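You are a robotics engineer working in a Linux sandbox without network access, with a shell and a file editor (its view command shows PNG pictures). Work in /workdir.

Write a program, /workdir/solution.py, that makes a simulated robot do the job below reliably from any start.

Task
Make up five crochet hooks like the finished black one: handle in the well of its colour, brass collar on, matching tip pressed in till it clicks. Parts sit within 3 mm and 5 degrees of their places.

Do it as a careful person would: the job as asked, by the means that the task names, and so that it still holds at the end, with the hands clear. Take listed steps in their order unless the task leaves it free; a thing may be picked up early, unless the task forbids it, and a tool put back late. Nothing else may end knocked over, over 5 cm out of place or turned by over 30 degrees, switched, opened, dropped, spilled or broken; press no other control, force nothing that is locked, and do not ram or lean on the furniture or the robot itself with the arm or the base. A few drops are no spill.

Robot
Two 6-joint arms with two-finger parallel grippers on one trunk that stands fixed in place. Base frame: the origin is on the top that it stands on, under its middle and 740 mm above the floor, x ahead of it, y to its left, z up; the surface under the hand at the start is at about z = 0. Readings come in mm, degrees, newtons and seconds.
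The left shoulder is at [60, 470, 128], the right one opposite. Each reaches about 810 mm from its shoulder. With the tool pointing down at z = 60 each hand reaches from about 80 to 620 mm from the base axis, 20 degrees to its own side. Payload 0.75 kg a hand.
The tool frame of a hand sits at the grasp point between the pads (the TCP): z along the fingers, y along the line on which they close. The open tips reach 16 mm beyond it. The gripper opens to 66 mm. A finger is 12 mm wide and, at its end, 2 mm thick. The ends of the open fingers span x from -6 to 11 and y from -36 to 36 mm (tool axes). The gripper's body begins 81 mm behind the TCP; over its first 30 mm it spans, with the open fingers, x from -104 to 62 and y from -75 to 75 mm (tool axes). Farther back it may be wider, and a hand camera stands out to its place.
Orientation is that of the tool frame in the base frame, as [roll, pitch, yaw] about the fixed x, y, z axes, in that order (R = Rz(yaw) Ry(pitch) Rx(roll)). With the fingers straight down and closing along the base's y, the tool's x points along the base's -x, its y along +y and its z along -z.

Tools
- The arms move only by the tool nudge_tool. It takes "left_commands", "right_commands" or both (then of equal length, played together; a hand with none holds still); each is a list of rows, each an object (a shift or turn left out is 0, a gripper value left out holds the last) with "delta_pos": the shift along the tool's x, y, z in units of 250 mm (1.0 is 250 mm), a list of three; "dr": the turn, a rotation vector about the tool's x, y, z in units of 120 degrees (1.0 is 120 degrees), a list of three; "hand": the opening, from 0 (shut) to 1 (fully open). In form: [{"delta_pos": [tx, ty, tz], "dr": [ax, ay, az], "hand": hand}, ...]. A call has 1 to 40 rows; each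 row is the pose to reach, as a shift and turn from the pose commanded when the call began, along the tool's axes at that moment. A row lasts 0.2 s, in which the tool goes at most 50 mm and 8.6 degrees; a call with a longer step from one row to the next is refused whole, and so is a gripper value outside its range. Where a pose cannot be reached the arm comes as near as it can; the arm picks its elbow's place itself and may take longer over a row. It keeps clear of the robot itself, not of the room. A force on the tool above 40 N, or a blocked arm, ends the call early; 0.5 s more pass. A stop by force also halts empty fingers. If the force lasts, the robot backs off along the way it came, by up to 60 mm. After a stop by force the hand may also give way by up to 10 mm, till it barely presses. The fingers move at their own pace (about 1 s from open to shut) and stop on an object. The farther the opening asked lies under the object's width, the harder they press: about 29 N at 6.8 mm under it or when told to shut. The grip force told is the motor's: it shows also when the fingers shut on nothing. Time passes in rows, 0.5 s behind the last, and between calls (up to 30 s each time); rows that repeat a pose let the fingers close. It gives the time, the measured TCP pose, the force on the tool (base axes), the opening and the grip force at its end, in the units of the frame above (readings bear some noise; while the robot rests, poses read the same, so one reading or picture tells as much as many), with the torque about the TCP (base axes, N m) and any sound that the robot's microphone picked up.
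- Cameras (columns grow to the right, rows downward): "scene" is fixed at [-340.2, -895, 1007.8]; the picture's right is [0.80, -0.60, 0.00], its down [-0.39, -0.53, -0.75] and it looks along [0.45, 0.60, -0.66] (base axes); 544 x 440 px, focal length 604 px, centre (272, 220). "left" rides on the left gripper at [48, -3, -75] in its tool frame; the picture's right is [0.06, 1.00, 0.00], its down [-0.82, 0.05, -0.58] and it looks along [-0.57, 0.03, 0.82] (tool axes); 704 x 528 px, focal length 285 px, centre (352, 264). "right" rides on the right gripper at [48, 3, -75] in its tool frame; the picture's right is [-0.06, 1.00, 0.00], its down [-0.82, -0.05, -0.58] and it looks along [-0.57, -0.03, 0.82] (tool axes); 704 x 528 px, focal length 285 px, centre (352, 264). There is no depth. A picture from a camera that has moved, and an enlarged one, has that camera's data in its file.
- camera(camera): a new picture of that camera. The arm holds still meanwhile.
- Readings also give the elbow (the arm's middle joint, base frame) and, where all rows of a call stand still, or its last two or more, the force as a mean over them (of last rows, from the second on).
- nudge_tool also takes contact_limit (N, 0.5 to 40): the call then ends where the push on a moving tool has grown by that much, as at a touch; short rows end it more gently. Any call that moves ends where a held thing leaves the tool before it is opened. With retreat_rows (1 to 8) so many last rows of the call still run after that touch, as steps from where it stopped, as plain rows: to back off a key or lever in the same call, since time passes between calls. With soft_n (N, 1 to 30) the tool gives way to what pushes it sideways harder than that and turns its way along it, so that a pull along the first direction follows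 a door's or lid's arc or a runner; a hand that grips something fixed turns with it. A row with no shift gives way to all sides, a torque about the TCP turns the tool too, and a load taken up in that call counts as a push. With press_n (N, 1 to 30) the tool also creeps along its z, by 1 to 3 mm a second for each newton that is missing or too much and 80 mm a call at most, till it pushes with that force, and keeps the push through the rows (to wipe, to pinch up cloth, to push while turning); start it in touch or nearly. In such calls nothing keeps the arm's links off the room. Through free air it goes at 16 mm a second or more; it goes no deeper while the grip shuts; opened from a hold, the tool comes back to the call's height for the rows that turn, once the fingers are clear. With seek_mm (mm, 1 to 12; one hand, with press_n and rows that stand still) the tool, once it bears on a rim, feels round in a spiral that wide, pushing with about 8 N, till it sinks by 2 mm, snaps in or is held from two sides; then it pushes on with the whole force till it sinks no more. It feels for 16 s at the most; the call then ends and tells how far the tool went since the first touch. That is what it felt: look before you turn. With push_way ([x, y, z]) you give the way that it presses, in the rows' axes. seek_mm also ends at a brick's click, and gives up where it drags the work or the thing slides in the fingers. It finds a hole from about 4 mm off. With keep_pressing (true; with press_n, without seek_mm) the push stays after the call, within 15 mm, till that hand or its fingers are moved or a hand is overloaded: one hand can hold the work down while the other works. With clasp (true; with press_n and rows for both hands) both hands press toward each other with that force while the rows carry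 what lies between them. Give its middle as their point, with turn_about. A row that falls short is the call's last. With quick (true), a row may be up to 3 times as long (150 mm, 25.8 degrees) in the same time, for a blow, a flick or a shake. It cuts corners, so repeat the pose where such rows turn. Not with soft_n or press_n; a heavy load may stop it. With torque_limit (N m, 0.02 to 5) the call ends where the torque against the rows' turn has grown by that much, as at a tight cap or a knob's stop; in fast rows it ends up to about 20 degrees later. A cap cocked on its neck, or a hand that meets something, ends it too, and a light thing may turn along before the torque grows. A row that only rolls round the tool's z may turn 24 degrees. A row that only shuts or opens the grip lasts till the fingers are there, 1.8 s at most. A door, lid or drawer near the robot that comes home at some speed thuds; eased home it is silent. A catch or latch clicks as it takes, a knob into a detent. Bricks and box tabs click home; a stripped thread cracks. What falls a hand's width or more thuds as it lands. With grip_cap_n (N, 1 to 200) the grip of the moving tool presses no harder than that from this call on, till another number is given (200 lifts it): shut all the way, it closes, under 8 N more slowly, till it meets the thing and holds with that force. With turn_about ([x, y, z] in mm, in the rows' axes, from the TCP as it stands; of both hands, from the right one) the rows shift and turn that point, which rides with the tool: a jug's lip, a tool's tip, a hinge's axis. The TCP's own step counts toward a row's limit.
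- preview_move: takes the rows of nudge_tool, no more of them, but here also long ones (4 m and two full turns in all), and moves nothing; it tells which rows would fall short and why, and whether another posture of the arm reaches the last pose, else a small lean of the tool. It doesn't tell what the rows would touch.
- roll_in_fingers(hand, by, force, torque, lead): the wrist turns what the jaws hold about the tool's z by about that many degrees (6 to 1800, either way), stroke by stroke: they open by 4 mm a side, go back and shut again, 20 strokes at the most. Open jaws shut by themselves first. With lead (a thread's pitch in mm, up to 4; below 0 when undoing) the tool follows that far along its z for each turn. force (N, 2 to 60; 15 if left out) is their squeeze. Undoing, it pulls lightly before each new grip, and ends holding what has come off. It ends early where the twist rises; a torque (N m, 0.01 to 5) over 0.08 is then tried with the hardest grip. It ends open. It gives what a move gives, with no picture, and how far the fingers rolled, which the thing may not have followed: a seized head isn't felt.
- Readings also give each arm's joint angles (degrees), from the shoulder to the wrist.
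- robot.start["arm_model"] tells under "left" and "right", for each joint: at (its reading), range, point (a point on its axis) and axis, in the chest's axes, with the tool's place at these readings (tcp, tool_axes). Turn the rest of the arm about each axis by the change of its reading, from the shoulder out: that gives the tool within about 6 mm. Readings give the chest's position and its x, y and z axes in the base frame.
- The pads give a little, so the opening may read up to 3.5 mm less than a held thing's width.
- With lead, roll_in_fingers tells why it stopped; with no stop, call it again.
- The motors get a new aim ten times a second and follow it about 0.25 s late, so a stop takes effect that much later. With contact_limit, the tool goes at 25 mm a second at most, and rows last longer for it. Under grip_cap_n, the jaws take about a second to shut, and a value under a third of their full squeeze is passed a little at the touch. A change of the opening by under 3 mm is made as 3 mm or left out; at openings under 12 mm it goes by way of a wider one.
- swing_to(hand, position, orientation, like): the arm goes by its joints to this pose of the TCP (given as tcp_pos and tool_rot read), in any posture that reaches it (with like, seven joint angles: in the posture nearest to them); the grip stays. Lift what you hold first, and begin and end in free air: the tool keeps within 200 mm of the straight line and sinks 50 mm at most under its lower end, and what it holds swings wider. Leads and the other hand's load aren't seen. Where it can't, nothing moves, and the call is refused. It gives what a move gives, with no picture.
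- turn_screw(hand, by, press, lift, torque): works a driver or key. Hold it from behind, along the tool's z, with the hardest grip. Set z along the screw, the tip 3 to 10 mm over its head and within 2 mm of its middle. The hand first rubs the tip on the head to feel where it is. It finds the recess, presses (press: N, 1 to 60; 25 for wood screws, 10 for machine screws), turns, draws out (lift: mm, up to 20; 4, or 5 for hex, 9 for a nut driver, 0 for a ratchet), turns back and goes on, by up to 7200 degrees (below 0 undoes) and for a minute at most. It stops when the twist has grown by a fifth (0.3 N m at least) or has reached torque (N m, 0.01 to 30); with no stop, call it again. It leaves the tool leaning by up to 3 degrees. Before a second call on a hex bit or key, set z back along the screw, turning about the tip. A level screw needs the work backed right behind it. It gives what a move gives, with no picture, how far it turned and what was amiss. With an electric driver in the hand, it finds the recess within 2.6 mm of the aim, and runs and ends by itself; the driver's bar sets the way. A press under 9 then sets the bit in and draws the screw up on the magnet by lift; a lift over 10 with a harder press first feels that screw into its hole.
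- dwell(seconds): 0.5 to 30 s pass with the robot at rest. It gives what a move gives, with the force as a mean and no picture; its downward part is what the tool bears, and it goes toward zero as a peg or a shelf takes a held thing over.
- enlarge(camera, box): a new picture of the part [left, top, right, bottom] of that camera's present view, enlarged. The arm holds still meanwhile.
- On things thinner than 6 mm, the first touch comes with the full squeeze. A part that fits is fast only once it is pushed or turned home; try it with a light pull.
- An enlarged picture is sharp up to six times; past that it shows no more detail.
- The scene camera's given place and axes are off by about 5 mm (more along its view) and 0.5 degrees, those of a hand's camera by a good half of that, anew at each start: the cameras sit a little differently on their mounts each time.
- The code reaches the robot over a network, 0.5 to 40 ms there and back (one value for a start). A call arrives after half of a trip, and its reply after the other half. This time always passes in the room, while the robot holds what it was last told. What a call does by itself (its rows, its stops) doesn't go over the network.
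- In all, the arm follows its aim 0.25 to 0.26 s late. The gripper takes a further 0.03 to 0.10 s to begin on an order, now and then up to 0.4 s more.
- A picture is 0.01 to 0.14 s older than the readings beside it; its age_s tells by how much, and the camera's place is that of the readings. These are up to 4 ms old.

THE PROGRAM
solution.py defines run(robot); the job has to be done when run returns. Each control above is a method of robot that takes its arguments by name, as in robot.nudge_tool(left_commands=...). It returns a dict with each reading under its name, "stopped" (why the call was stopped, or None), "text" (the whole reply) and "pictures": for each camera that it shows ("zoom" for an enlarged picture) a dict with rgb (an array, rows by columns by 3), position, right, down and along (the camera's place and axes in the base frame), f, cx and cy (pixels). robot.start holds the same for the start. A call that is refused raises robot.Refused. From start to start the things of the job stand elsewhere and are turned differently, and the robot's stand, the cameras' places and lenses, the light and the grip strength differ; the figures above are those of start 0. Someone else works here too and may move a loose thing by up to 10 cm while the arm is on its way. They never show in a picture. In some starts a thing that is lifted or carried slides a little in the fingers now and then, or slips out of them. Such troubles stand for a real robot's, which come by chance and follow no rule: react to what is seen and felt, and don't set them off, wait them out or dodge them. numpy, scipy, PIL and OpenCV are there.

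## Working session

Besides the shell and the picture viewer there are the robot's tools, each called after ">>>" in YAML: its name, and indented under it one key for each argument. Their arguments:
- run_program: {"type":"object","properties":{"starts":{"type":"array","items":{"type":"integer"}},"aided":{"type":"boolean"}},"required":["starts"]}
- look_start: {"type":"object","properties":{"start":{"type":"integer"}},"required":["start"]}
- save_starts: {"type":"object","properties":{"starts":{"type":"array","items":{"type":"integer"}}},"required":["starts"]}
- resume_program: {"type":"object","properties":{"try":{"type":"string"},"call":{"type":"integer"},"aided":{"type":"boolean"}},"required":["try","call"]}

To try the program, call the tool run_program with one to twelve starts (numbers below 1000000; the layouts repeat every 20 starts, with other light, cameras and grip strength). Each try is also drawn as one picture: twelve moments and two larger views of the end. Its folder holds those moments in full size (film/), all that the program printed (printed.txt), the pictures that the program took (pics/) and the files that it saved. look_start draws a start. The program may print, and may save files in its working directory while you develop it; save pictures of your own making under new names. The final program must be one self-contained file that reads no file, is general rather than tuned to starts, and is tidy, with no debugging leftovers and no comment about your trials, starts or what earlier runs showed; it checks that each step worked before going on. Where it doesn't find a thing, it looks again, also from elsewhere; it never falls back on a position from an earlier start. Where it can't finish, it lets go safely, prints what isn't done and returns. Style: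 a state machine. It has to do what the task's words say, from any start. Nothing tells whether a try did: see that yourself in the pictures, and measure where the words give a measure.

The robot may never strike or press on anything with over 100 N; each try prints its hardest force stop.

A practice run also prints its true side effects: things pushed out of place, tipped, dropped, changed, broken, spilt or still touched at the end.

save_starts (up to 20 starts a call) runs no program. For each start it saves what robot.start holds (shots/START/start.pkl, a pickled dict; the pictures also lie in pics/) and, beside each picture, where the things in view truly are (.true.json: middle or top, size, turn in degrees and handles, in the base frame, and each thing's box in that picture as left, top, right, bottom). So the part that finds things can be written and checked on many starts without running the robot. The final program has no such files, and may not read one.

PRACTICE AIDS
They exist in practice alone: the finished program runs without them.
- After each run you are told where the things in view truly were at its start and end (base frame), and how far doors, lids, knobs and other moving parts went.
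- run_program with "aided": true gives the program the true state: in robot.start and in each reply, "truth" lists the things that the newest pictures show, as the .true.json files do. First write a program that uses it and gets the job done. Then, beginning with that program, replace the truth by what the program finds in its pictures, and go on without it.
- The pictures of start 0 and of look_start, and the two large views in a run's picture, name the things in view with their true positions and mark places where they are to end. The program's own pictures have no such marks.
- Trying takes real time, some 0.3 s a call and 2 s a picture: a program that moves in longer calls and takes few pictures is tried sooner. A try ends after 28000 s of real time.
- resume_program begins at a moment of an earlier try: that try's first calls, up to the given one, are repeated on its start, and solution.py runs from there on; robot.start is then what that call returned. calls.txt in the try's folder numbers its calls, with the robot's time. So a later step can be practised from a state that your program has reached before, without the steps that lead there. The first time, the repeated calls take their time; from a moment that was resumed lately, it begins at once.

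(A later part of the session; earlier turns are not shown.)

```bash
cd /workdir; cat src/30_vision.py src/40_things.py
```

```text
# ---------------------------------------------------------------- edges and pictures
# An edge model is an array with one row per edge point: its place, the edge's direction, the
# way out of the shape, and weights of the log colour that is higher inside than outside.

COLOURS = ("red", "yellow", "green", "blue", "purple")
CONTRAST = {"red": (1, -0.6, -0.4), "yellow": (0.4, 0.5, -0.9), "green": (-0.8, 0.8, 0),
            "blue": (-0.8, 0, 0.8), "purple": (0.1, -0.8, 0.7), "brass": (0.8, 0.4, -1.0),
            "black": (-0.4, -0.3, -0.3), "grey": (-0.8, 0.1, 0.7), "light": (0.2, 0.4, 0.5), "any": (0, 0, 0)}
PAINTS = {"red": (170, 32, 35), "yellow": (200, 155, 20), "green": (35, 120, 55), "blue": (40, 80, 165),
          "purple": (115, 45, 140)}


def chroma(rgb):
    tone = np.log(np.asarray(rgb, float) + 10)
    return tone - tone.mean(-1, keepdims=True)


def edge_points(points, along, out, colour):
    return np.hstack(np.broadcast_arrays(points, along, out, np.array(CONTRAST[colour], float)))


def line_edge(a, b, out, count, colour):
    a, b = np.array(a, float), np.array(b, float)
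    return edge_points(a + (b - a) * (np.arange(count)[:, None] + 0.5) / count, unit(b - a), out, colour)


def ring_edge(centre, radius, count, colour, out=(1, 0)):
    R = spin(2, (np.arange(count) + 0.5) * 2 * np.pi / count)
    return edge_points(centre + radius * R[..., 0], R[..., 1], out[0] * R[..., 0] + out[1] * UP, colour)


def carry_edges(T, edges):
    R = T[:3, :3].T
    return np.hstack([carry(T, edges[:, :3]), edges[:, 3:6] @ R, edges[:, 6:9] @ R, edges[:, 9:]])


def camera_pose(picture):
    axes = np.array([picture["right"], picture["down"], picture["along"]], float).T
    return pose(rotation(rotation_vector(axes)), picture["position"])


def finger_edges(opening):
    edges = []
    for side in (-1, 1):
        near, far = (np.array([x, side * opening / 2, 15.5]) for x in (7.7, -1.9))
        back, inner = np.array([0.211, side * 0.4, -1]), np.array([-0.321, side * 0.08, -1])
        corner = near + [0, side * 3.0, 0]
        edges += [line_edge(near - [1.4, 0, 0], far + [1.4, 0, 0], [0, -side, 0], 8, "black"),
                  line_edge(corner + 2 * back, corner + 26 * back, [1, 0, 1], 12, "black"),
                  line_edge(far + 2 * inner, far + 22 * inner, [0, -side, 0], 12, "black")]
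    return np.vstack(edges)


def finger_hulls(opening):
    """Each finger as a convex body: rows of a face's normal and offset, in the tool frame."""
    slices = ((15.5, -1.9, 7.7, 0, 3), (-40, -22, 20, 4, 26), (-55, -29, 29, 5, 30), (-77, -29, 29, 5, 30))
    return [ConvexHull([(x, side * (opening / 2 + y), z) for z, x0, x1, y0, y1 in slices
                        for x in (x0, x1) for y in (y0, y1)]).equations for side in (-1, 1)]


def sample(image, pixels, blend=cv2.INTER_LINEAR):
    flat = pixels.astype(np.float32).reshape(len(pixels), -1, 2)
    values = cv2.remap(image, flat, None, blend, borderMode=cv2.BORDER_CONSTANT, borderValue=[np.nan] * 3)
    return values.reshape(pixels.shape[:-1] + (3,))


class Shot:
    """A picture with the best guess of its camera's pose."""

    def __init__(self, picture, T, mount=None, opening=0.0):
        self.rgb = np.asarray(picture["rgb"], np.float32)
        self.size = np.array(self.rgb.shape[1::-1])
        self.focal, self.centre = picture["f"], np.array([picture["cx"], picture["cy"]]) - 0.5
        self.T = T
        self.fingers = [] if mount is None else [faces @ mount for faces in finger_hulls(opening)]
        self.tones = None

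    @property
    def eye(self):
        return self.T[:3, 3]

    def local(self, points):
        return (points - self.eye) @ self.T[:3, :3]

    def project(self, local):
        return self.centre + self.focal * local[..., :2] / np.maximum(local[..., 2:], 1)

    def pixel(self, points):
        return self.project(self.local(points))

    def behind_fingers(self, local):
        hidden = np.zeros(len(local), bool)
        for faces in self.fingers:
            slope = local @ faces[:, :3].T
            cut = (1.2 - faces[:, 3]) / np.where(np.abs(slope) < 1e-9, 1e-9, slope)
            hidden |= np.where(slope < 0, cut, 0).max(1) < np.minimum(np.where(slope < 0, 1, cut).min(1), 1)
        return hidden

    def sees(self, points):
        local = self.local(points)
        pixels = self.project(local)
        return ((local[:, 2] > 20) & (pixels > 5).all(1) & (pixels < self.size - 6).all(1)
                & ~self.behind_fingers(local))

    def shows(self, points, colour, strength):
        """For each of the points, whether it has this one of the five colours."""
        tint = chroma(sample(self.rgb, self.pixel(points)))
        nearest = (tint @ unit(chroma(list(PAINTS.values()))).T).argmax(1)
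        wanted = COLOURS.index("yellow" if colour == "brass" else colour)
        return (nearest == wanted) & (norm(tint) > strength)

    def match(self, edges, reach, shiny=False):
        """Look for each edge along its normal, within `reach` pixels.

        Returns how far out it lies, whether it was seen, and the pixels it moves per mm.
        """
        points, local = edges[:, :3], self.local(edges[:, :3])
        pixels = self.project(local)
        along = unit(self.pixel(points + 0.05 * edges[:, 3:6]) - pixels)
        normal = along[:, ::-1] * [1, -1]
        normal *= np.where((normal * (self.pixel(points + 0.05 * edges[:, 6:9]) - pixels)).sum(1) < 0, -1, 1)[:, None]
        gain = np.c_[normal * self.focal, -(normal * (pixels - self.centre)).sum(1)] / local[:, 2:]

        steps = np.arange(-reach - 2, reach + 2.01, 0.5)
        rgb = sample(self.rgb, pixels[:, None, None] + normal[:, None, None] * steps[:, None, None]
                     + along[:, None, None] * np.array([[-1], [0], [1]])).mean(2)
        if shiny:  # glints on brass would outshine its outline, so they are tinted and dimmed
            rgb *= 1 - np.clip((rgb[..., 1:2] - 190) / 50, 0, 1) * [0, 0.2, 0.6]
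            rgb *= 110 / np.maximum(rgb.max(-1, keepdims=True), 110)
        tone = np.log(rgb + 12)
        step = np.nan_to_num(tone[:, :-8] + tone[:, 1:-7] + tone[:, 2:-6] - tone[:, 8:] - tone[:, 7:-1] - tone[:, 6:-2]) / 3
        contrast = np.where(edges[:, 9:].any(1)[:, None], np.einsum("nkc,nc->nk", step, edges[:, 9:]), 0.7 * norm(step))
        sharpness = np.nan_to_num(norm(rgb[:, 3:-5] - rgb[:, 5:-3]))
        best = (np.clip(contrast, 0, 0.5) * np.sqrt(sharpness) * np.exp(-0.5 * (steps[4:-4] / reach) ** 2)).argmax(1)
        rows = np.arange(len(edges))
        across = np.nan_to_num(rgb[rows[:, None], best[:, None] + np.arange(9)])
        drop = -np.diff(np.einsum("nkc,nc->nk", across, unit(across[:, :2].sum(1) - across[:, -2:].sum(1))))
        drop = np.clip(drop - 0.3 * drop.max(1, keepdims=True), 0, None)
        offset = steps[best + 4] + drop @ np.arange(-1.75, 1.76, 0.5) / np.maximum(drop.sum(1), 1e-6)
        return offset, contrast[rows, best] > 0.06, gain @ self.T[:3, :3].T

    def sweep(self, edges, shifts, gap):
        """How well the edges fit the picture at each of the shifts."""
        if self.tones is None:
            self.tones = np.log(cv2.GaussianBlur(self.rgb, (0, 0), 0.8) + 12)
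            cells = np.stack(np.meshgrid(*(np.arange(2, n, 4) for n in self.size)), -1)
            rays = np.concatenate([(cells - self.centre) / self.focal, np.ones_like(cells[..., :1])], -1)
            hidden = self.behind_fingers(500 * rays.reshape(-1, 3)).reshape(cells.shape[:2])
            self.tones[cv2.resize(hidden.astype(np.uint8), tuple(self.size.tolist())) > 0] = np.nan
        moves = (shifts @ self.T[:3, :3]).astype(np.float32)
        tones = []
        for side in (-gap, gap):
            local = self.local(edges[:, :3] + side * edges[:, 6:9]).astype(np.float32)
            scale = np.float32(self.focal) / np.maximum(local[:, 2:] + moves[:, 2], 1)
            pixels = np.stack([(local[:, i:i + 1] + moves[:, i]) * scale + np.float32(self.centre[i])
                               for i in (0, 1)], -1)
            tones.append(sample(self.tones, pixels, cv2.INTER_NEAREST))
        contrast = ((tones[0] - tones[1]) @ edges[:, 9:, None].astype(np.float32))[..., 0]
        return np.clip(np.nan_to_num(contrast), -0.15, 0.3).sum(0)


def robust_step(H, offset, information, pull, reach):
    """The change that best explains the edges' offsets and a prior, and what is known after it."""
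    step = np.zeros(H.shape[1])
    noise = max(0.35, reach / 5) ** 2 * max(1.0, len(H) / 30)
    for width in (reach / 2, reach / 4, reach / 4):
        weight = 1 / (1 + ((offset - H @ step) / width) ** 2) / noise
        total = information + H.T @ (H * weight[:, None])
        step = np.linalg.solve(total, H.T @ (weight * offset) + information @ pull)
    return step, total


def rigid_gain(points, gain, pivot):
    """Pixels that edges move per twist of their body about the pivot."""
    return np.hstack([gain, np.cross(points - pivot, gain)])


def calibrate_mount(picture, mount, opening):
    """Find the camera's place on the hand from the fingertips in its picture."""
    shot, edges, change = Shot(picture, mount), finger_edges(opening), np.zeros(6)
    information = np.diag(1 / np.array([8, 8, 8, 0.002, 0.002, 0.002]) ** 2)
    for reach in (16, 12, 8, 4, 2, 2):
        moved = carry_edges(twist(change), edges)
        offset, seen, gain = shot.match(moved, reach)
        H = rigid_gain(moved[:, :3], gain, np.zeros(3))
        change = change + robust_step(H[seen], offset[seen], information, -change, reach)[0]
    return inverse(twist(change)) @ mount, np.mean(seen & (np.abs(offset) < 0.7))


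# ---------------------------------------------------------------- the things of the job

WELL_DEPTH, BOARD_TOP, STEM = 28.0, 19.0, 11.5
SEATS = {"handle": 0.0, "collar": 90.0, "tip": 90.5}  # a part's foot above the handle's foot
SHANKS = dict(zip(COLOURS, (6, 7, 8, 9, 10)), black=12)
AROUND = np.linspace(0.3, 1.737, 14)
NOTCH = np.r_[np.c_[AROUND, 60.2 - 15 * np.cos(AROUND)], [(AROUND[-1], 64.1), (AROUND[-1], 65.4)],
              np.c_[AROUND, 66.25 - 3.3 * np.cos(AROUND)][::-2]] + [0.035, 0]  # half its outline: angle, height


class Fixture:
    """A block that stands on the table and carries parts."""

    def __init__(self, name, size, belief):
        self.name, self.size, self.belief = name, np.array(size, float), belief
        self.slots = belief.add([1.0, 1.0, 0.01])
        self.top, self.found = size[2], False

    def place(self, mean=None):
        x, y, yaw = (self.belief.mean if mean is None else mean)[self.slots]
        return pose(spin(2, yaw), (x, y, 0))

    def covers(self, points):
        return (np.abs(carry(inverse(self.place()), points))[..., :2] < self.size[:2] / 2).all(-1)

    def sides(self):
        for axis, sign in itertools.product((0, 1), (-1, 1)):
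            out, along = sign * np.eye(3)[axis], np.eye(3)[1 - axis] * self.size / 2
            yield out * self.size / 2 - along, out * self.size / 2 + along, out, int(norm(along) / 6)

    def edges(self, T, eye):
        eye, lift, edges = carry(inverse(T), eye), self.top * UP, []
        for a, b, out, count in self.sides():
            facing = (eye - a) @ out > 0
            edges.append(line_edge(a + lift * (not facing), b + lift * (not facing), out, count, "grey"))
        return carry_edges(T, np.vstack(edges))


class Stand(Fixture):
    """The wooden stand: six wells in a row, each with a dot of its colour beside it."""

    def __init__(self, belief):
        super().__init__("stand", (300, 80, 39), belief)
        self.wells = {c: np.array([48.0 * k - 120, 11.9, self.top]) for k, c in enumerate(SHANKS)}
        self.dots = {c: well - [0, 35.2, 0] for c, well in self.wells.items()}
        self.model = np.vstack(
            [ring_edge(dot, 9.8, 14, colour) for colour, dot in self.dots.items()]
            + [ring_edge(self.wells[colour], 9.4, 10, "black") for colour in COLOURS]
            + [line_edge(a + self.top * UP, b + self.top * UP, out, count // 2 + 2, "light")
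               for a, b, out, count in self.sides()])

    def edges(self, T, eye):
        return carry_edges(T, self.model)


class Part:
    """A turned part. Its frame has the origin at the foot, z along the axis and x out of a tip's notch."""

    def __init__(self, kind, colour):
        self.kind, self.colour = kind, colour
        self.holder = self.local = self.last = None
        self.fitted, self.facing_known = False, kind != "tip"
        self.setbacks = self.pressings = self.searches = 0
        if kind == "handle":
            self.hold, self.width = 78.0, 18.0
            knots = [(0, 7.5), (1.5, 9), (89.5, 9), (90, 8.5), (90, 6), (101.2, 6), (102, 5.2)]
        elif kind == "collar":
            self.hold, self.width = 8.0, 18.0
            knots = [(0, 8.15), (0.8, 8.93), (11.2, 8.93), (12, 8.15)]
        else:
            self.hold, self.width = 29.0, SHANKS[colour]
            r = self.width / 2
            knots = [(0, 2), (1.5, 3), (STEM, 3), (STEM, 7.5), (14.5, 7.5), (16.5, r), (68, r), (73, 0.8 * r),
                     (77, 0.28 * r)]
        self.length = knots[-1][0]
        self.profile = np.array([(0, 0), *knots, (self.length, 0)], float)  # rows of height and radius
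        self.normals = unit(np.diff(self.profile, axis=0) * [1, -1])  # outward and upward, per face
        self.cones = np.hstack([self.profile[:-1], self.profile[1:]])[self.normals[:, 0] > 0]
        corners = zip(self.profile[1:], self.normals, self.normals[1:])
        self.rings = np.vstack([ring_edge(z * UP, r, 2 * int(4 + 1.2 * r), colour, unit(below + above))
                                for (z, r), below, above in corners if above[1] > below[1]])

    def __str__(self):
        return f"{self.colour} {self.kind}"

    def place(self):
        return self.local if self.holder is None else self.holder.place() @ self.local

    def put(self, T, holder):
        self.holder = holder
        self.local = T if holder is None else inverse(holder.place()) @ T

    def lose(self):
        self.last, self.holder, self.local = self.middle(), None, None
        self.facing_known, self.pressings, self.searches = self.kind != "tip", 0, 0

    def ends(self):
        return carry(self.place(), [0 * UP, self.length * UP])

    def middle(self):
        return self.ends().mean(0)

    def upright(self):
        return self.place()[2, 2] > 0.8

    def on_side(self, slope=0.0):
        """The pose in which the part lies along x with its middle over the origin, or leans on its end there."""
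        droop = (7.5 - self.width / 2) / 53.5 if self.kind == "tip" else 0.0
        R = spin(1, np.pi / 2 + droop - slope)
        lowest = (self.profile @ [R[2, 2], -R[0, 2]]).min()
        return pose(R, [-R[0, 2] * self.length * (1 - np.sign(slope)) / 2, 0, -lowest])

    def gap(self, T, eye, points, beyond=1.0):
        """How far the lines of sight to the points pass outside the part."""
        eye, rays = carry(inverse(T), eye), (points - eye) @ T[:3, :3]
        low, r_low, high, r_high = self.cones.T[:, :, None]
        slope = (r_high - r_low) / (high - low)
        level = np.maximum((rays[:, :2] ** 2).sum(1), 1e-9)
        nearest = -(rays[:, :2] @ eye[:2]) / level
        rise = slope * rays[:, 2]
        nearest = nearest + norm(eye[:2] + nearest[:, None] * rays[:, :2]) * rise / np.sqrt(
            level * np.maximum(level - rise ** 2, 1e-9))
        ends = (np.array([low, high]) - eye[2]) / (rays[:, 2] + 1e-9)
        first, last = np.maximum(ends.min(0), 0), np.minimum(ends.max(0), beyond)
        at = eye + np.clip(nearest, first, last)[..., None] * rays
        gap = np.where(first <= last, norm(at[..., :2]) - r_low - slope * (at[..., 2] - low), np.inf).min(0)
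        in_bore = (norm((eye + rays)[:, :2]) < 4.5) & (np.abs(eye[2] + rays[:, 2] - 11) < 2)
        return np.where(in_bore & (self.kind == "collar"), np.inf, gap)

    def edges(self, T, eye):
        """The outline as seen from the eye, and the mouth of the bore."""
        view, edges = carry(inverse(T), eye), [self.rings]
        for low, r_low, high, r_high in self.cones:
            slope = (r_high - r_low) / (high - low)
            cosine = (r_low + slope * (view[2] - low)) / max(norm(view[:2]), 1e-6)
            for side in (-1, 1) if abs(cosine) < 0.9 and high - low > 2.5 else ():
                out = spin(2, bearing(view) + side * np.arccos(cosine))[:, 0]
                edges.append(line_edge(r_low * out + low * UP, r_high * out + high * UP, out - slope * UP,
                                       int((high - low) / 7) + 2, self.colour))
        edges = np.vstack(edges)
        edges = edges[self.gap(np.eye(4), view, edges[:, :3] + 0.03 * edges[:, 6:9], np.inf) > 0]
        from_above = view[2] > self.length + 0.6 * norm(view[:2])
        if self.kind == "tip":
            edges = edges[(edges[:, 2] < 46) | (edges[:, 2] > 67)]  # the hook's notch lies between
        elif self.kind == "handle" and from_above:
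            edges = np.vstack([edges, ring_edge(101 * UP, 3.1, 12, "black")])
        elif from_above and norm(view) < 135:
            rim, mouth, bottom = (ring_edge(z * UP, r, 18, "any") for z, r in ((12, 8.15), (11.2, 6.4), (0.8, 6.4)))
            through = bottom[:, :2] + (view[:2] - bottom[:, :2]) * 10.4 / (view[2] - 0.8)
            edges = np.vstack([edges, rim, mouth, bottom[norm(through) < 5.8]])
        elif from_above:
            mouth = ring_edge(11.2 * UP, 6.4, 20, self.colour, (-1, 0))
            edges = np.vstack([edges, mouth[mouth[:, :2] @ unit(view[:2]) > 0]])
        return carry_edges(T, edges)

    def skin(self, T, eye):
        """Points that show the part's colour."""
        if self.kind == "collar" and T[2, 2] > 0.8:
            return carry(T, ring_edge(10 * UP, 8.0, 12, "brass")[:, :3])
        axis = carry(T, np.linspace(0.2, 0.85, 12)[:, None] * self.length * UP)
        return axis + unit(eye - axis) * self.width

    def balls(self, T):
        """Spheres (centre and radius) that stand in for the part."""
        rows = [(z, max(r_low, r_high)) for low, r_low, high, r_high in self.cones if high - low > 2
                for z in np.linspace(low, high, 2 * int((high - low) / 11 + 1) + 1)[1::2]]
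        heights, radii = np.array(rows).T
        return np.c_[carry(T, heights[:, None] * UP), radii]
```

```bash
cd /workdir; cat src/50_world.py
```

```text
# ---------------------------------------------------------------- what the robot knows

class World:
    """The arms, the fixtures and the parts; looks that update them, and moves among them."""

    def __init__(self, robot):
        self.robot, self.belief = robot, Belief()
        self.left, self.right = self.arms = [Arm(robot, side, self.belief) for side in ("left", "right")]
        self.stand = Stand(self.belief)
        self.rack = Fixture("handle board", (190, 170, BOARD_TOP), self.belief)
        self.tray = Fixture("tip board", (240, 190, BOARD_TOP), self.belief)
        self.fixtures = [self.stand, self.rack, self.tray]
        self.handles = {colour: Part("handle", colour) for colour in COLOURS}
        self.tips = {colour: Part("tip", colour) for colour in COLOURS}
        self.collars = [Part("collar", "brass") for _ in COLOURS]
        self.sample = [Part("handle", "black"), Part("tip", "black")]
        seat = self.stand.wells["black"] - WELL_DEPTH * UP
        for part in self.sample:
            part.holder, part.local = self.stand, pose(p=seat + SEATS[part.kind] * UP)
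        self.blanks = []  # places where something only looked like a part

    def parts(self):
        """The parts whose places are known."""
        every = [*self.handles.values(), *self.collars, *self.tips.values(), *self.sample]
        return [part for part in every if part.local is not None and getattr(part.holder, "found", True)]

    def floor(self, points):
        """The height of what is under the points: a fixture or the table."""
        return sum(fixture.top * fixture.covers(points) for fixture in self.fixtures if fixture.found)

    def face_tips(self):
        """Tips that stand as delivered have their notches along their board, by the side they are on."""
        tips = [tip for tip in self.tips.values() if tip.holder is self.tray]
        side = sum(tip.local[1, 3] for tip in tips)
        for tip in tips:
            tip.local, tip.facing_known = pose(spin(2, 0 if side > 0 else np.pi), tip.local[:3, 3]), True

    # ------------------------------------------------------------ looking

    def snap(self, arm):
        picture = self.robot.camera(camera=arm.side)["pictures"][arm.side]
        arm.read(camera_pose(picture) @ inverse(arm.read_mount))
        return Shot(picture, arm.place() @ arm.mount, arm.mount, arm.opening)

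    def zoom(self, arm, shot, points):
        """A picture of the points, enlarged to twice the size, from where the shot was taken."""
        half, pixels = shot.size // 4, shot.pixel(np.array(points))
        centre = np.clip((pixels.min(0) + pixels.max(0)) / 2, half, shot.size - half).astype(int)
        box = [*(centre - half).tolist(), *(centre + half).tolist()]
        picture = self.robot.enlarge(camera=arm.side, box=box)["pictures"]["zoom"]
        return Shot(picture, shot.T, arm.mount, arm.opening)

    def visible(self, shot, edges, but=None):
        """The edges (or points) that nothing hides, and that have nothing of their colour behind them."""
        edges = edges[shot.sees(edges[:, :3])]
        for part in self.parts():
            if part is not but and len(edges):
                alike = but is not None and but.kind == "tip" and part.colour == but.colour
                edges = edges[part.gap(part.place(), shot.eye, edges[:, :3], np.inf if alike else 1.0) > 0.7]
        return edges

    def landmarks(self, shot, fixture, T):
        """A fixture's edges that are seen from near and steeply enough to be measured."""
        edges = fixture.edges(T, shot.eye)
        rays = shot.eye - edges[:, :3]
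        return self.visible(shot, edges[norm(rays) ** 2 < 650 * rays[:, 2]])

    def align(self, arm, shot, fixture, guess, loose):
        """Fit the belief to a fixture's edges, starting from a guess of the fixture's place.

        Returns the share of the edges that fit, how surprising the fit is, and the new belief.
        """
        prior, cover, slots = self.belief.mean.copy(), self.belief.cover.copy(), fixture.slots
        mean = prior.copy()
        mean[slots] = guess
        if loose:
            prior[slots] = guess
        cover[slots, slots] += np.square([60, 60, 0.4] if loose else [0.15, 0.15, 0.001])
        information = np.linalg.inv(cover)
        for reach in (10, 7, 4, 2, 2):
            tool, T = arm.place(mean), fixture.place(mean)
            shot.T = tool @ arm.mount
            edges = self.landmarks(shot, fixture, T)
            if len(edges) < 12:
                return 0.0, 0.0, None
            offset, seen, gain = shot.match(edges, reach)
            H = -rigid_gain(edges[:, :3], gain, tool[:3, 3]) @ arm.sensitivity(mean)
            H[:, slots] = rigid_gain(edges[:, :3], gain, T[:3, 3])[:, [0, 1, 5]]
            step, total = robust_step(H[seen], offset[seen], information, prior - mean, reach)
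            mean += step
        share = np.mean(seen & (np.abs(offset - H @ step) < 0.9))
        if not fixture.found:
            share *= min(1.0, len(edges) / (0.7 * len(fixture.edges(T, shot.eye))))
        if fixture is self.stand and loose:
            dots = [(self.visible(shot, carry(T, [fixture.dots[colour]])), colour) for colour in COLOURS]
            wrong = [not shot.shows(dot, colour, 0.05)[0] for dot, colour in dots if len(dot)]
            share *= sum(wrong) <= 0.3 * len(wrong)
        return share, (mean - prior) @ information @ (mean - prior), (mean, np.linalg.inv(total))

    def guesses(self, shot, fixture, centre, half):
        """The best places (x, y, yaw) for a fixture in a rectangle of the table."""
        def best(centre, shifts, yaws, gap, stride):
            for yaw in yaws:
                edges = fixture.edges(pose(spin(2, yaw), [*centre, 0]), shot.eye)[::stride]
                score = shot.sweep(edges, shifts, gap)
                yield score.max(), np.r_[centre + shifts[score.argmax(), :2], yaw]

        turn = 360 if fixture is self.stand else 180
        rough = sorted(best(centre, grid(*half, 8), np.arange(0, turn, 5) * DEG, 8, 2), key=lambda r: -r[0])
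        fine = [max(best(g[:2], grid(15, 15, 2.5), g[2] + np.arange(-4, 5, 2) * DEG, 4, 1), key=lambda r: r[0])
                for _, g in rough[:4]]
        return [g for _, g in sorted(fine, key=lambda r: -r[0])]

    def fix(self, arm, shot, fixture, search=None):
        """Update the belief from a fixture in a shot; `search` is a rectangle to find it in."""
        known = self.belief.mean[fixture.slots]
        period = 2 * np.pi if fixture is self.stand else np.pi
        done = False
        shot.T = arm.place() @ arm.mount
        for guess in [known] if search is None else self.guesses(shot, fixture, *search)[:2]:
            guess[2] -= period * np.round((guess[2] - known[2]) / period)
            for loose in (False, True)[not fixture.found:]:
                share, surprise, belief = self.align(arm, shot, fixture, guess, loose)
                done = share > (0.85 if not fixture.found else 0.7 if loose else 0.6) and surprise < 35
                self.note('fix', arm.side, fixture.name, loose, share, surprise, guess)
                if done:
                    self.belief.mean, self.belief.cover = belief
                    fixture.found = True
                    break
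            if done:
                break
        shot.T = arm.place() @ arm.mount
        return done

    def note(self, *a):
        pass

    def look(self, arm):
        shot = self.snap(arm)
        counts = [(len(self.landmarks(shot, f, f.place())), f) for f in self.fixtures if f.found]
        for count, fixture in sorted(counts, key=lambda c: -c[0]):
            if count >= 20:
                self.fix(arm, shot, fixture) or self.fix(arm, shot, fixture, (fixture.place()[:2, 3], (130, 130)))
        return shot

    def outline(self, shot, part, T):
        """The edges of a part at pose T that can be seen."""
        edges = part.edges(T, shot.eye)
        return self.visible(shot, edges[edges[:, 2] > self.floor(edges[:, :3]) - 0.3], but=part)

    def fit(self, shot, part, T, frame, spread, reaches):
        """Fit a part's pose to a shot, from T, with a prior spread of twists in a frame.

        Returns the pose, the share of the visible edges that fit, and their number (-1 if it is hidden).
        """
        change, fitted = np.zeros(6), T
        information = np.diag(1 / np.square(spread))
        for reach in reaches:
            edges = self.outline(shot, part, fitted)
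            if len(edges) < 8:
                return T, 0.0, -1
            offset, seen, gain = shot.match(edges, reach, shiny=part.kind == "collar" and T[2, 3] < 45)
            H = rigid_gain(edges[:, :3], gain, carry(frame, change[:3])) @ np.kron(np.eye(2), frame[:3, :3])
            step, _ = robust_step(H[seen], offset[seen], information, -change, reach)
            change = change + step
            fitted = frame @ twist(change) @ inverse(frame) @ T
        good = seen & (np.abs(offset - H @ step) < 0.5 * reach)
        self.note('fit', shot, part, edges, offset, good, change)
        return fitted, good.mean(), good.sum()

    def coloured(self, shot, part, T):
        points = self.visible(shot, part.skin(T, shot.eye), but=part)
        return len(points) > 0 and shot.shows(points, part.colour, 0.12 if part.kind == "collar" else 0.22).mean() > 0.55

    def resting(self, part, fixture, lying):
        """The poses that a loose part can have on a fixture or on the table (None), over the origin."""
        top = fixture.top if fixture else 0.0
        sunk = {("handle", self.rack): [13], ("handle", self.stand): [WELL_DEPTH], ("tip", self.tray): [STEM]}
        depths = sunk.get((part.kind, fixture), []) + [0] * (lying or part.kind == "collar")
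        slopes, turns = ((0,), 180) if part.kind == "collar" else ((0, 10, -10, 21, -21, 33, -33, 47), 360)
        return ([pose(p=(top - depth) * UP) for depth in depths]
                + [pose(spin(2, turn * DEG), top * UP) @ part.on_side(slope * DEG)
                   for turn in range(0, turns * lying, 10) for slope in slopes])

    def free(self, part, points):
        """For each of the points, whether the part could be there, or something else explains the place."""
        taken = [other.middle() for other in self.parts()
                 if other.holder not in self.arms and part.colour in (other.colour, "brass")]
        if self.stand.found and part.kind == "collar":
            taken += list(carry(self.stand.place(), [*self.stand.dots.values(), *self.stand.wells.values()]))
        near = [norm(points[:, None, :2] - np.reshape(places, (-1, 3))[:, :2]) < 13 for places in (taken, self.blanks)]
        return ~near[0].any(1) & (near[1].sum(1) < 2)

    def fit_resting(self, shot, part, T, shift, reaches):
        """Fit the pose of a part that stands, lies or leans on something; it may be off by about `shift`."""
        pivot, flat = carry(T, part.length / 2 * UP), part.on_side()
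        if T[2, 2] > 0.8:
            T = pose(aligning(T[:3, 2], UP) @ T[:3, :3], T[:3, 3])
            pivot, spread = T[:3, 3], [shift, shift, 0.4, 0.012, 0.012, 0.001]
        elif abs(T[2, 2] - flat[2, 2]) < 0.11:
            T = pose(spin(2, bearing(T[:3, 2])), [*pivot[:2], self.floor(pivot)]) @ flat
            pivot, spread = carry(T, part.length / 2 * UP), [shift, shift, 0.4, 0.012, 0.012, 0.04 * shift]
        else:
            return self.fit(shot, part, T, pose(p=pivot), [shift] * 3 + [0.03 * shift] * 3, reaches)
        fitted, share, count = self.fit(shot, part, T, pose(p=pivot), spread, reaches)
        return shifted(fitted, (pivot - carry(fitted @ inverse(T), pivot)) * UP), share, count

    def candidates(self, shot, part, centre, half, on):
        """Poses in a square in which a part might be: score, pose and the fixture that it is on."""
        cell = grid(24, 24, 1.5)
        for tile, fixture in itertools.product(grid(half + 24, half + 24, 48) + [*centre[:2], 0],
                                               [on] if on else [None, *self.fixtures]):
            top = fixture.top if fixture else 0.0
            points = tile + cell + (top + 8) * UP
            room = fixture.covers(points) if fixture else self.floor(points) == 0
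            if not room.any() or not shot.sees(points[::40]).any():
                continue
            room &= self.free(part, points)
            tinted = shot.shows(points, part.colour, 0.12 if part.kind == "collar" else 0.22) & room
            for there in self.resting(part, fixture, bool(not on and tinted.any())):
                edges = part.edges(shifted(there, tile), shot.eye)
                edges = edges[edges[:, 2] > top - 0.3]
                shifts = cell[room if there[2, 2] > 0.8 else tinted]
                score = shot.sweep(edges, shifts, 1.5) / len(edges) if len(shifts) else np.zeros(1)
                if score.max() > 0.08 and self.coloured(shot, part, shifted(there, tile + shifts[score.argmax()])):
                    yield score.max(), shifted(there, tile + shifts[score.argmax()]), fixture

    def hunt(self, shots, part, centre, half, on=None):
        """Look for a part in a square, in any pose or only standing on one fixture.

        What the first shot suggests must fit in all of them. Notes the place and returns True if it is found.
        """
        results = []
        for score, T, fixture in sorted(self.candidates(shots[0], part, centre, half, on), key=lambda c: -c[0])[:30]:
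            merit, places = score + 0.25 * (T[2, 3] < self.floor(T[:3, 3]) - 5), []
            for shot in shots:
                T, share, count = self.fit_resting(shot, part, T, 3.0, (8, 5, 3, 3))
                merit += share if share > 0.6 and count >= 12 else -np.inf
                places.append(carry(T, part.length / 2 * UP))
            if merit > 0 and self.free(part, places[-1][None])[0]:
                results.append((merit - 0.02 * norm(places[-1] - places[0]), T, fixture))
        if results:
            part.put(*max(results, key=lambda r: r[0])[1:])
            self.note('found', part, part.middle(), part.place()[:3, 2], [round(float(r[0]), 2) for r in results])
        return bool(results)

    def refit(self, shot, part, shift, around=0, least=0.48):
        """Measure a resting part anew, if need be `around` its place. False if it is seen not to be there."""
        reaches, there = (16, 10, 6, 4, 3) if shot.focal > 400 else (8, 5, 3, 2, 2), part.place()
        T, share, count = self.fit_resting(shot, part, there, shift, reaches)
        if share < 0.7 and count >= 0 and around:
            shifts = grid(around, around, 1.5)
            there = shifted(there, shifts[shot.sweep(self.outline(shot, part, there), shifts, 1.5).argmax()])
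            second = self.fit_resting(shot, part, there, shift, reaches)
            if second[1] > max(share, 0.62):
                T, share, count = second
        if share > least:
            part.put(T, part.holder)
        return share > least or count < 0

    def refit_held(self, shot, part, pads):
        """Measure how a part sits between the pads, where it may have slid or tilted."""
        T = part.place()
        spread = np.array([2, 0.5, 2, 0.01, {"handle": 0.08, "collar": 0.03, "tip": 0.04}[part.kind], 0.01])
        best, slides = 0.5, (0, 5, -5, 10) + (15, 20, 25) * (part.kind != "collar")
        for tilt, slide in itertools.product((0, 10, -10, 20, -20, 30, -30), slides):
            start = pads @ pose(spin(1, tilt * DEG)) @ inverse(pads) @ T @ pose(p=-slide * UP)
            fitted, share, count = self.fit(shot, part, start, pads, spread, (20, 12, 7, 4, 3))
            merit = share * min(count / 14, 1) - 0.002 * (abs(tilt) + abs(slide))
            if merit > best:
                best = merit
                part.put(fitted, part.holder)
            if best > 0.8:
                break

    def find_notch(self, shot, tip):
        """Measure which way the notch of a tip faces, from the sharp steps along its outline."""
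        T, radius = tip.place(), tip.width / 2
        eye, turns = bearing(carry(inverse(T), shot.eye)), np.arange(-180, 180, 1.5) * DEG
        across = unit(np.gradient(NOTCH * [radius, 1], axis=0)[:, ::-1] * [1, -1]) / [radius, 1]
        tones = []
        for gap in (-0.6, -0.2, 0.2, 0.6):
            half = NOTCH + gap * across
            angle, height = np.r_[half, half * [-1, 1]].T[..., None, None]
            angle, height = angle + turns[:, None], height + np.linspace(-1.5, 1.5, 7)
            points = np.stack(np.broadcast_arrays(radius * np.cos(angle), radius * np.sin(angle), height), -1)
            tones.append(np.log(sample(shot.rgb, shot.pixel(carry(T, points))) + 12))
        steps = norm(np.diff(tones, axis=0))
        sharp = np.nan_to_num(2.5 * steps[1] - 1.25 * (steps[0] + steps[2])).clip(0, 1)
        score = (sharp * np.clip(4 * np.cos(angle - eye) - 1, 0, 1)).sum(0).max(1)
        turn = turns[score.argmax()]
        rival = score[np.cos(turns - turn) < np.cos(12 * DEG)].max()
        self.note('notch', tip, turn / DEG, score.max(), rival, eye / DEG)
        if score.max() > max(5.0, 1.3 * rival):
            trust = np.clip(abs(turn) / (4.5 * DEG) - 0.33, 0, 1)  # small turns are mostly noise
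            tip.local, tip.facing_known = tip.local @ pose(spin(2, trust * turn)), True
        elif not tip.facing_known:
            tip.local = tip.local @ pose(spin(2, eye + np.pi))

    # ------------------------------------------------------------ moving

    def clearance(self, arm, postures, opening, held=None, but=(), other_arm=True):
        """The least distance from the arm to anything else, for each posture."""
        centres, radii = arm.balls(postures, opening, held)
        other = self.arms[arm is self.left]
        others, sizes = other.balls(other.q[None], other.opening)
        balls = [np.c_[others[0], sizes]] * other_arm + [[(0, 0, z, 52) for z in range(0, 600, 40)]]
        balls += [part.balls(part.place()) for part in self.parts() if part.holder is not arm and part not in but]
        balls = np.vstack(balls)
        flat = centres.reshape(-1, 3)
        squares = (flat ** 2).sum(1)[:, None] - 2 * flat @ balls[:, :3].T + (balls[:, :3] ** 2).sum(1)
        gap = np.minimum((np.sqrt(np.abs(squares)) - balls[:, 3]).min(1), flat[:, 2])
        for fixture in self.fixtures:
            if fixture.found:
                outside = np.abs(carry(inverse(fixture.place()), flat)) - fixture.size * [0.5, 0.5, 1]
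                gap = np.minimum(gap, norm(np.maximum(outside, 0)))
        return (gap.reshape(len(postures), -1) - radii).min(1)

    def travel(self, arm, T, opening=None):
        """Take the hand to T on a way that keeps clear of everything."""
        arm.sync()
        chain, start, goal = arm.chain, arm.q, arm.reach(T)
        held = arm.held and arm.held.balls(arm.held.local)
        width = max(arm.opening, opening or 0)

        def raised(q, height, inward=0.0):
            there = shifted(chain.forward(q), height * UP - inward * spin(2, q[0])[:, 0])
            return np.clip(chain.solve(there), np.minimum(chain.LOW, q), np.maximum(chain.HIGH, q))

        ends = [chain.forward(q) for q in (start, goal)]
        room = self.clearance(arm, np.array([start, goal]), width, held)

        def cost(a, b):
            length = norm(chain.forward(a)[:3, 3] - chain.forward(b)[:3, 3]) + 60 * np.abs(a - b).max()
            if length < 1:
                return 0.0, np.inf
            postures = np.linspace(a, b, int(length / 12) + 2)
            tcp = chain.links(postures)[4]
            need = np.min([r + 0.3 * norm(tcp - end[:3, 3]) for r, end in zip(room, ends)], 0).clip(max=28)
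            gap = self.clearance(arm, postures, width, held)
            return length + 40 + 60 * np.maximum(need - gap, 0).max() + 2000 * (gap.min() < min(3, *room) - 1), gap.min()

        lifts = (0, 30, 65, 105, 150)
        ups, downs = ([raised(q, h) if h else q for h in lifts] for q in (start, goal))
        up_costs, down_costs = [cost(start, q)[0] for q in ups], [cost(q, goal)[0] for q in downs]
        best, way = np.inf, None
        for detour in (None, (40, 0), (40, 110), (0, -90), (110, 110)):
            for i, j in sorted(np.ndindex(5, 5), key=lambda p: up_costs[p[0]] + down_costs[p[1]]):
                middle = [ups[i], downs[j]]
                if detour:
                    middle.insert(1, raised((ups[i] + downs[j]) / 2, *detour))
                total = up_costs[i] + down_costs[j]
                if total + norm(chain.forward(ups[i])[:3, 3] - chain.forward(downs[j])[:3, 3]) < best:
                    total += sum(cost(a, b)[0] for a, b in zip(middle, middle[1:]))
                    if total < best:
                        best, way = total, middle + [goal]
            if best < 1800:
                break
        self.note('travel', arm.side, best, room)
        if best > 3000:
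            raise Trouble("no clear way")
        if not arm.follow(way, opening=opening):
            raise Trouble("the arm was stopped on its way")
```

```bash
cd /workdir; sed -n 1,290p src/60_job.py
```

```text
# ---------------------------------------------------------------- the job

PAD = np.array([2.9, 0.0, 11.0])  # where the pads hold a part, in the tool frame
DEPTHS = {"handle": WELL_DEPTH, "collar": 11.3, "tip": STEM}  # from a part's mouth down to its seat
CATCH = 4.3  # how far above its seat a tip rests before it is pressed
FLIP = pose(spin(0, np.pi), 12 * UP)  # a collar is the same from either end
TURNS = np.arange(0, 360, 15) * DEG
ACROSS = (90, -90, 72, -72, 108, -108, 55, -55, 125, -125)  # leans, in degrees, that pick up a lying part
SURVEY = ((290, 150), (290, -450), (290, -130), (290, -290), (290, 10), (290, 290), (380, -450),
          (380, -130), (380, 150), (200, -130), (200, -400), (200, 150))
TABLE = tuple(itertools.product((140, 300, 460), range(-660, 530, 170)))
PATIENCE = 10  # setbacks with one part before it is left alone


class Goal:
    """Where a part goes: its seat on a fixture, how deep that lies, and its hook unless it is only parked."""

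    def __init__(self, fixture, seat, depth, colour=None):
        self.fixture, self.seat, self.depth, self.colour = fixture, np.array(seat, float), depth, colour

    def place(self, turn=0.0):
        return self.fixture.place() @ pose(spin(2, turn), self.seat)

    def point(self):
        return self.place()[:3, 3]

    def turns(self, part):
        """How a part may be turned about its axis here: the notches all face like the black one."""
        return TURNS[:1] if self.colour and part.kind == "tip" else TURNS


class Move:
    """One transfer: an arm takes a part with a grasp (the tool's pose in the part's frame) to a goal."""

    def __init__(self, arm, part, grasp, goal, cost):
        self.arm, self.part, self.grasp, self.goal, self.cost = arm, part, grasp, goal, cost
        self.opening = part.width + (17 if part.upright() else 11)
        self.turn, self.tries = 0.0, 0


def grasps(part, lean):
    """The grasps all round a part in which the fingers lean by so many degrees from its axis."""
    pad = PAD + 1.5 * UP * (abs(lean) > 40)  # keeps the fingertips off what a part lies on
    return [pose(R, part.hold * UP - R @ pad) for R in pointing(TURNS, lean * DEG)]


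class Job:
    """The state machine. Each state is a method that returns the next state."""

    def __init__(self, robot):
        self.robot, self.world = robot, World(robot)
        self.hooks = {colour: {} for colour in COLOURS}
        self.spares = {kind: [] for kind in SEATS}  # places where parts have stood
        self.spots = iter(SURVEY)
        self.move, self.known_strains = None, {}
        self.troubles = 0

    def run(self):
        state = self.start
        while state:
            try:
                self.world.note('STATE', state.__name__, self.move and (self.move.arm.side, str(self.move.part)))
                state = state()
            except (Trouble, self.robot.Refused) as trouble:
                print(f"{state.__name__}: {trouble}")
                self.world.note('TROUBLE', trouble)
                self.troubles += 1
                state = self.recover if self.troubles < 60 else self.finish

    # ------------------------------------------------------------ states

    def start(self):
        """Find each camera's place on its hand."""
        for arm in self.world.arms:
            arm.mount, share = calibrate_mount(self.robot.start["pictures"][arm.side], arm.read_mount, arm.opening)
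            self.world.note('mount', share)
        return self.choose

    def survey(self):
        """Look from the next spot for the stand and the two boards, and for the parts on a board."""
        world, spot = self.world, next(self.spots, None)
        if spot is None:
            print("not found:", ", ".join(fixture.name for fixture in world.fixtures if not fixture.found))
            return self.finish
        arm, shot = self.look_at(spot)
        for fixture in (world.stand, world.tray, world.rack):
            if fixture.found or not world.fix(arm, shot, fixture, (np.array(spot), (130, 170))):
                continue
            if fixture is not world.stand:
                centre = fixture.place()[:3, 3]
                close = world.zoom(arm, shot, [centre + 40 * UP])
                for part in self.missing():
                    if self.home(part) is fixture:
                        world.hunt([close], part, centre, 130, fixture)
            if fixture is world.tray:
                world.face_tips()
        return self.choose

    def search(self):
        """Look for a missing part where it was last, or else at the next nearest spot of the table."""
        world, part = self.world, self.missing()[0]
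        last = (self.home(part).place()[:3, 3] if part.last is None else part.last)[:2]
        spots = [last, *sorted(TABLE, key=lambda spot: norm(spot - last))]
        part.searches += 1
        if part.searches > len(spots):
            print(f"cannot find the {part}")
            part.setbacks = PATIENCE
        else:
            spot = spots[part.searches - 1]
            shots = [world.zoom(*self.look_at(spot, aside), [[*spot, 0]]) for aside in (-50, 50)]
            world.hunt(shots, part, spot, 130) or world.hunt(shots[::-1], part, spot, 130)
        return self.choose

    def choose(self):
        """Plan the next transfer: first the handles, then the collars, then the tips."""
        self.move, self.known_strains = None, {}
        if not all(fixture.found for fixture in self.world.fixtures):
            return self.survey
        if self.missing():
            return self.search
        for kind in SEATS:
            moves = []
            for part, goal in self.tasks(kind):
                moves += self.options(part, part.place(), goal) or self.pickups(part, goal)
                if moves and kind != "handle":
                    break
            if moves:
                self.move = move = min(moves, key=lambda m: (m.part.upright(), m.cost))
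                self.world.note('plan', move.arm.side, move.part, move.goal.colour, move.cost, move.grasp[:3, 2])
                return self.approach
        return self.finish

    def approach(self):
        """Bring the open fingers around the part, measuring it on the way down."""
        world, move = self.world, self.move
        arm, part = move.arm, move.part
        self.make_room(arm)
        top = part.length - part.hold + 5 if part.upright() else 15
        world.travel(arm, shifted(part.place() @ move.grasp, (top + 35) * UP), move.opening)
        for height in (top + 8, 6, 0):
            shot = world.look(arm)
            close = world.zoom(arm, shot, part.ends()) if part.kind == "tip" else shot
            if not world.refit(close, part, 3.0, around=20):
                part.lose()
                world.blanks.append(part.last)
                raise Trouble(f"the {part} is not where it was")
            arm.settle(shifted(part.place() @ move.grasp, height * UP), PAD, 2.5 if height else 1.0)
        return self.take

    def take(self):
        """Shut the fingers and lift the part clear. A tip that is in its handle already is pressed again."""
        world, move = self.world, self.move
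        arm, part = move.arm, move.part
        arm.grip(0)
        if not part.width - 4 < arm.opening < part.width + 1.5:
            arm.grip(move.opening)
            raise Trouble(f"missed the {part}")
        spares = self.spares[part.kind]
        if part.holder is self.home(part) and part.upright():
            if all(norm(spare.seat - part.local[:3, 3]) > 15 for spare in spares):
                spares.append(Goal(part.holder, part.local[:3, 3], max(round(BOARD_TOP - part.local[2, 3], 1), 0)))
        local = inverse(arm.place()) @ part.place()
        local = local @ FLIP if part.kind == "collar" and local[2, 2] > 0 else local
        R = aligning(local[:3, 2], local[:3, 2] * [1, 0, 1]) @ local[:3, :3]
        part.holder, part.local = arm, pose(R, carry(local, part.hold * UP) * [1, 0, 1] - part.hold * R[:, 2])
        arm.held, arm.heard, world.blanks = part, [], []
        if part.pressings:
            return self.press
        if not arm.rise(32):
            raise Trouble(f"could not lift the {part}")
        self.measure_held()
        return self.carry

    def carry(self):
        """Take the part over its mouth, or to a spare place if the way it is held does not suit."""
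        move = self.move
        arm, part = move.arm, move.part
        grasp = inverse(part.local)
        notch_seen = part.facing_known and norm(carry(part.local, part.hold * UP) - PAD) < 10
        suits = not move.goal.colour or move.tries < 8 and (part.kind != "tip" or notch_seen or part.setbacks > 5)
        for goal in [move.goal] * suits + self.free_spares(part):
            cost, turn = min((self.strain(arm, part, goal.place(turn), grasp, 0), turn) for turn in goal.turns(part))
            if cost < np.inf:
                part.setbacks += goal is not move.goal
                move.goal, move.turn = goal, turn
                self.world.travel(arm, self.over_seat(goal.depth + 42))
                return self.line_up
        return self.lay_down

    def line_up(self):
        """Come down in steps to just over the mouth, measuring the part and the mouth."""
        world, move = self.world, self.move
        arm, part, goal = move.arm, move.part, move.goal
        for height in (20, 7):
            before = part.local
            close = self.measure_held()
            change = inverse(before) @ part.local
            if norm(change[:3, 3]) > 6 or norm(rotation_vector(change[:3, :3])) > 5 * DEG:
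                raise Trouble(f"the {part} has moved in the fingers")
            handle = self.handle_below()
            if handle and angle_between(close.eye - handle.ends()[1], UP) > 13 * DEG:  # else the part hides it
                handle.put(shifted(goal.place(), -SEATS[part.kind] * UP), world.stand)
                if not world.refit(close, handle, 0.4):
                    raise Trouble(f"cannot see the {handle}")
            arm.settle(self.over_seat(goal.depth + height), part.local[:3, 3], 1.5)
        world.look(arm)
        return self.enter if goal.depth > 3 else self.insert

    def enter(self):
        """Step down into the mouth. A part that lands on the rim is lifted and aimed anew, in a spiral."""
        move = self.move
        arm, part, depth = move.arm, move.part, move.goal.depth
        aside = 0.35 * np.sqrt(max(move.tries - 1, 0)) * spin(2, 2.4 * move.tries)[:, 0]
        arm.settle(shifted(self.over_seat(depth + 2), aside), part.local[:3, 3], 0.6, 6)
        push = 0
        for _ in range(8):
            self.world.note('left', part.place()[:3, 3] - self.seat(), 'enter', push, part.place()[:2, 2] / DEG)
            if self.height() < depth - 3.5:
                return self.insert
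            if push > (6 if self.height() < depth - 1.7 else 0):
                break
            push += 3 * (not self.sink(np.clip(10 / arm.firmness(), 2.5, 6.5), aside, push))
        move.tries += 1
        if move.tries % 8 == 0:
            raise Trouble(f"the {part} does not go in")
        again = move.tries % 2
        arm.rise(depth + (7 if again else 30) - self.height())
        return self.enter if again else self.line_up

    def insert(self):
        """Lower the part to its seat, or a tip to its catch, pressing lightly where it sticks."""
        arm, part = self.move.arm, self.move.part
        catches = part.kind == "tip" and self.move.goal.colour
        rest, push, aside = CATCH if catches else 0.4, 0, self.aside()
        for _ in range(24):
            left = self.height() - rest
            if left < 1 or push > 13:
                break
            step = min(left, 2.5 if push else np.clip(14 / arm.firmness(), 3.0, 7.0))
            push = max(push - 3, 0) if self.sink(step, aside, push) else push + 3
            self.world.note('left', part.place()[:3, 3] - self.seat(), push, part.place()[:2, 2] / DEG)
        if self.height() > rest + 4:
            raise Trouble(f"the {part} is stuck on its way in")
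        return self.press if catches else self.release

    def press(self):
        """Push the tip straight down, harder and harder, until it snaps in."""
        arm, part = self.move.arm, self.move.part
        aside = self.aside()
        part.pressings += 1
        for push in (8, 12, 15, 18, 21, 24, 27, 27):
            if self.snapped() or self.height() < -12:
                break
            self.sink(1.0, aside, push)
            self.world.note('pressed', push, part.place()[:3, 3] - self.seat(), part.place()[:2, 2] / DEG, arm.heard)
        return self.release

    def release(self):
        """Open the fingers and draw the hand up clear of the part."""
        move = self.move
        arm, part, goal = move.arm, move.part, move.goal
        loose = part.kind == "tip" and goal.colour and not self.snapped()
        there = pose(goal.place(move.turn)[:3, :3], self.seat() + CATCH * bool(loose) * UP)
        arm.relax()
        arm.grip(move.opening - 3)
        arm.held = None
        part.put(there, goal.fixture)
        arm.rise(part.length - part.hold + 25)
        return self.check

    def check(self):
        """See that the part sits in its place. A tip must also have snapped in."""
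        world, move = self.world, self.move
        arm, part, goal = move.arm, move.part, move.goal
        shot = world.zoom(arm, world.look(arm), part.ends())
        least = 0.36 if part.kind == "collar" else 0.48
        if not world.refit(shot, part, 1.0 if goal.depth else 3.0, least=least) and not self.snapped():
            part.lose()
            raise Trouble(f"the {part} is not in its place")
        if goal.colour and part.kind == "tip" and not self.snapped():
            if part.pressings < 3:
                raise Trouble(f"the {part} has not snapped in")
            print(f"no snap was heard from the {part}")
        if goal.colour:
            self.hooks[goal.colour][part.kind], part.fitted = part, True
        return self.choose

    def recover(self):
        """Get clear of the trouble, see what the hand still holds, and go on from there."""
```

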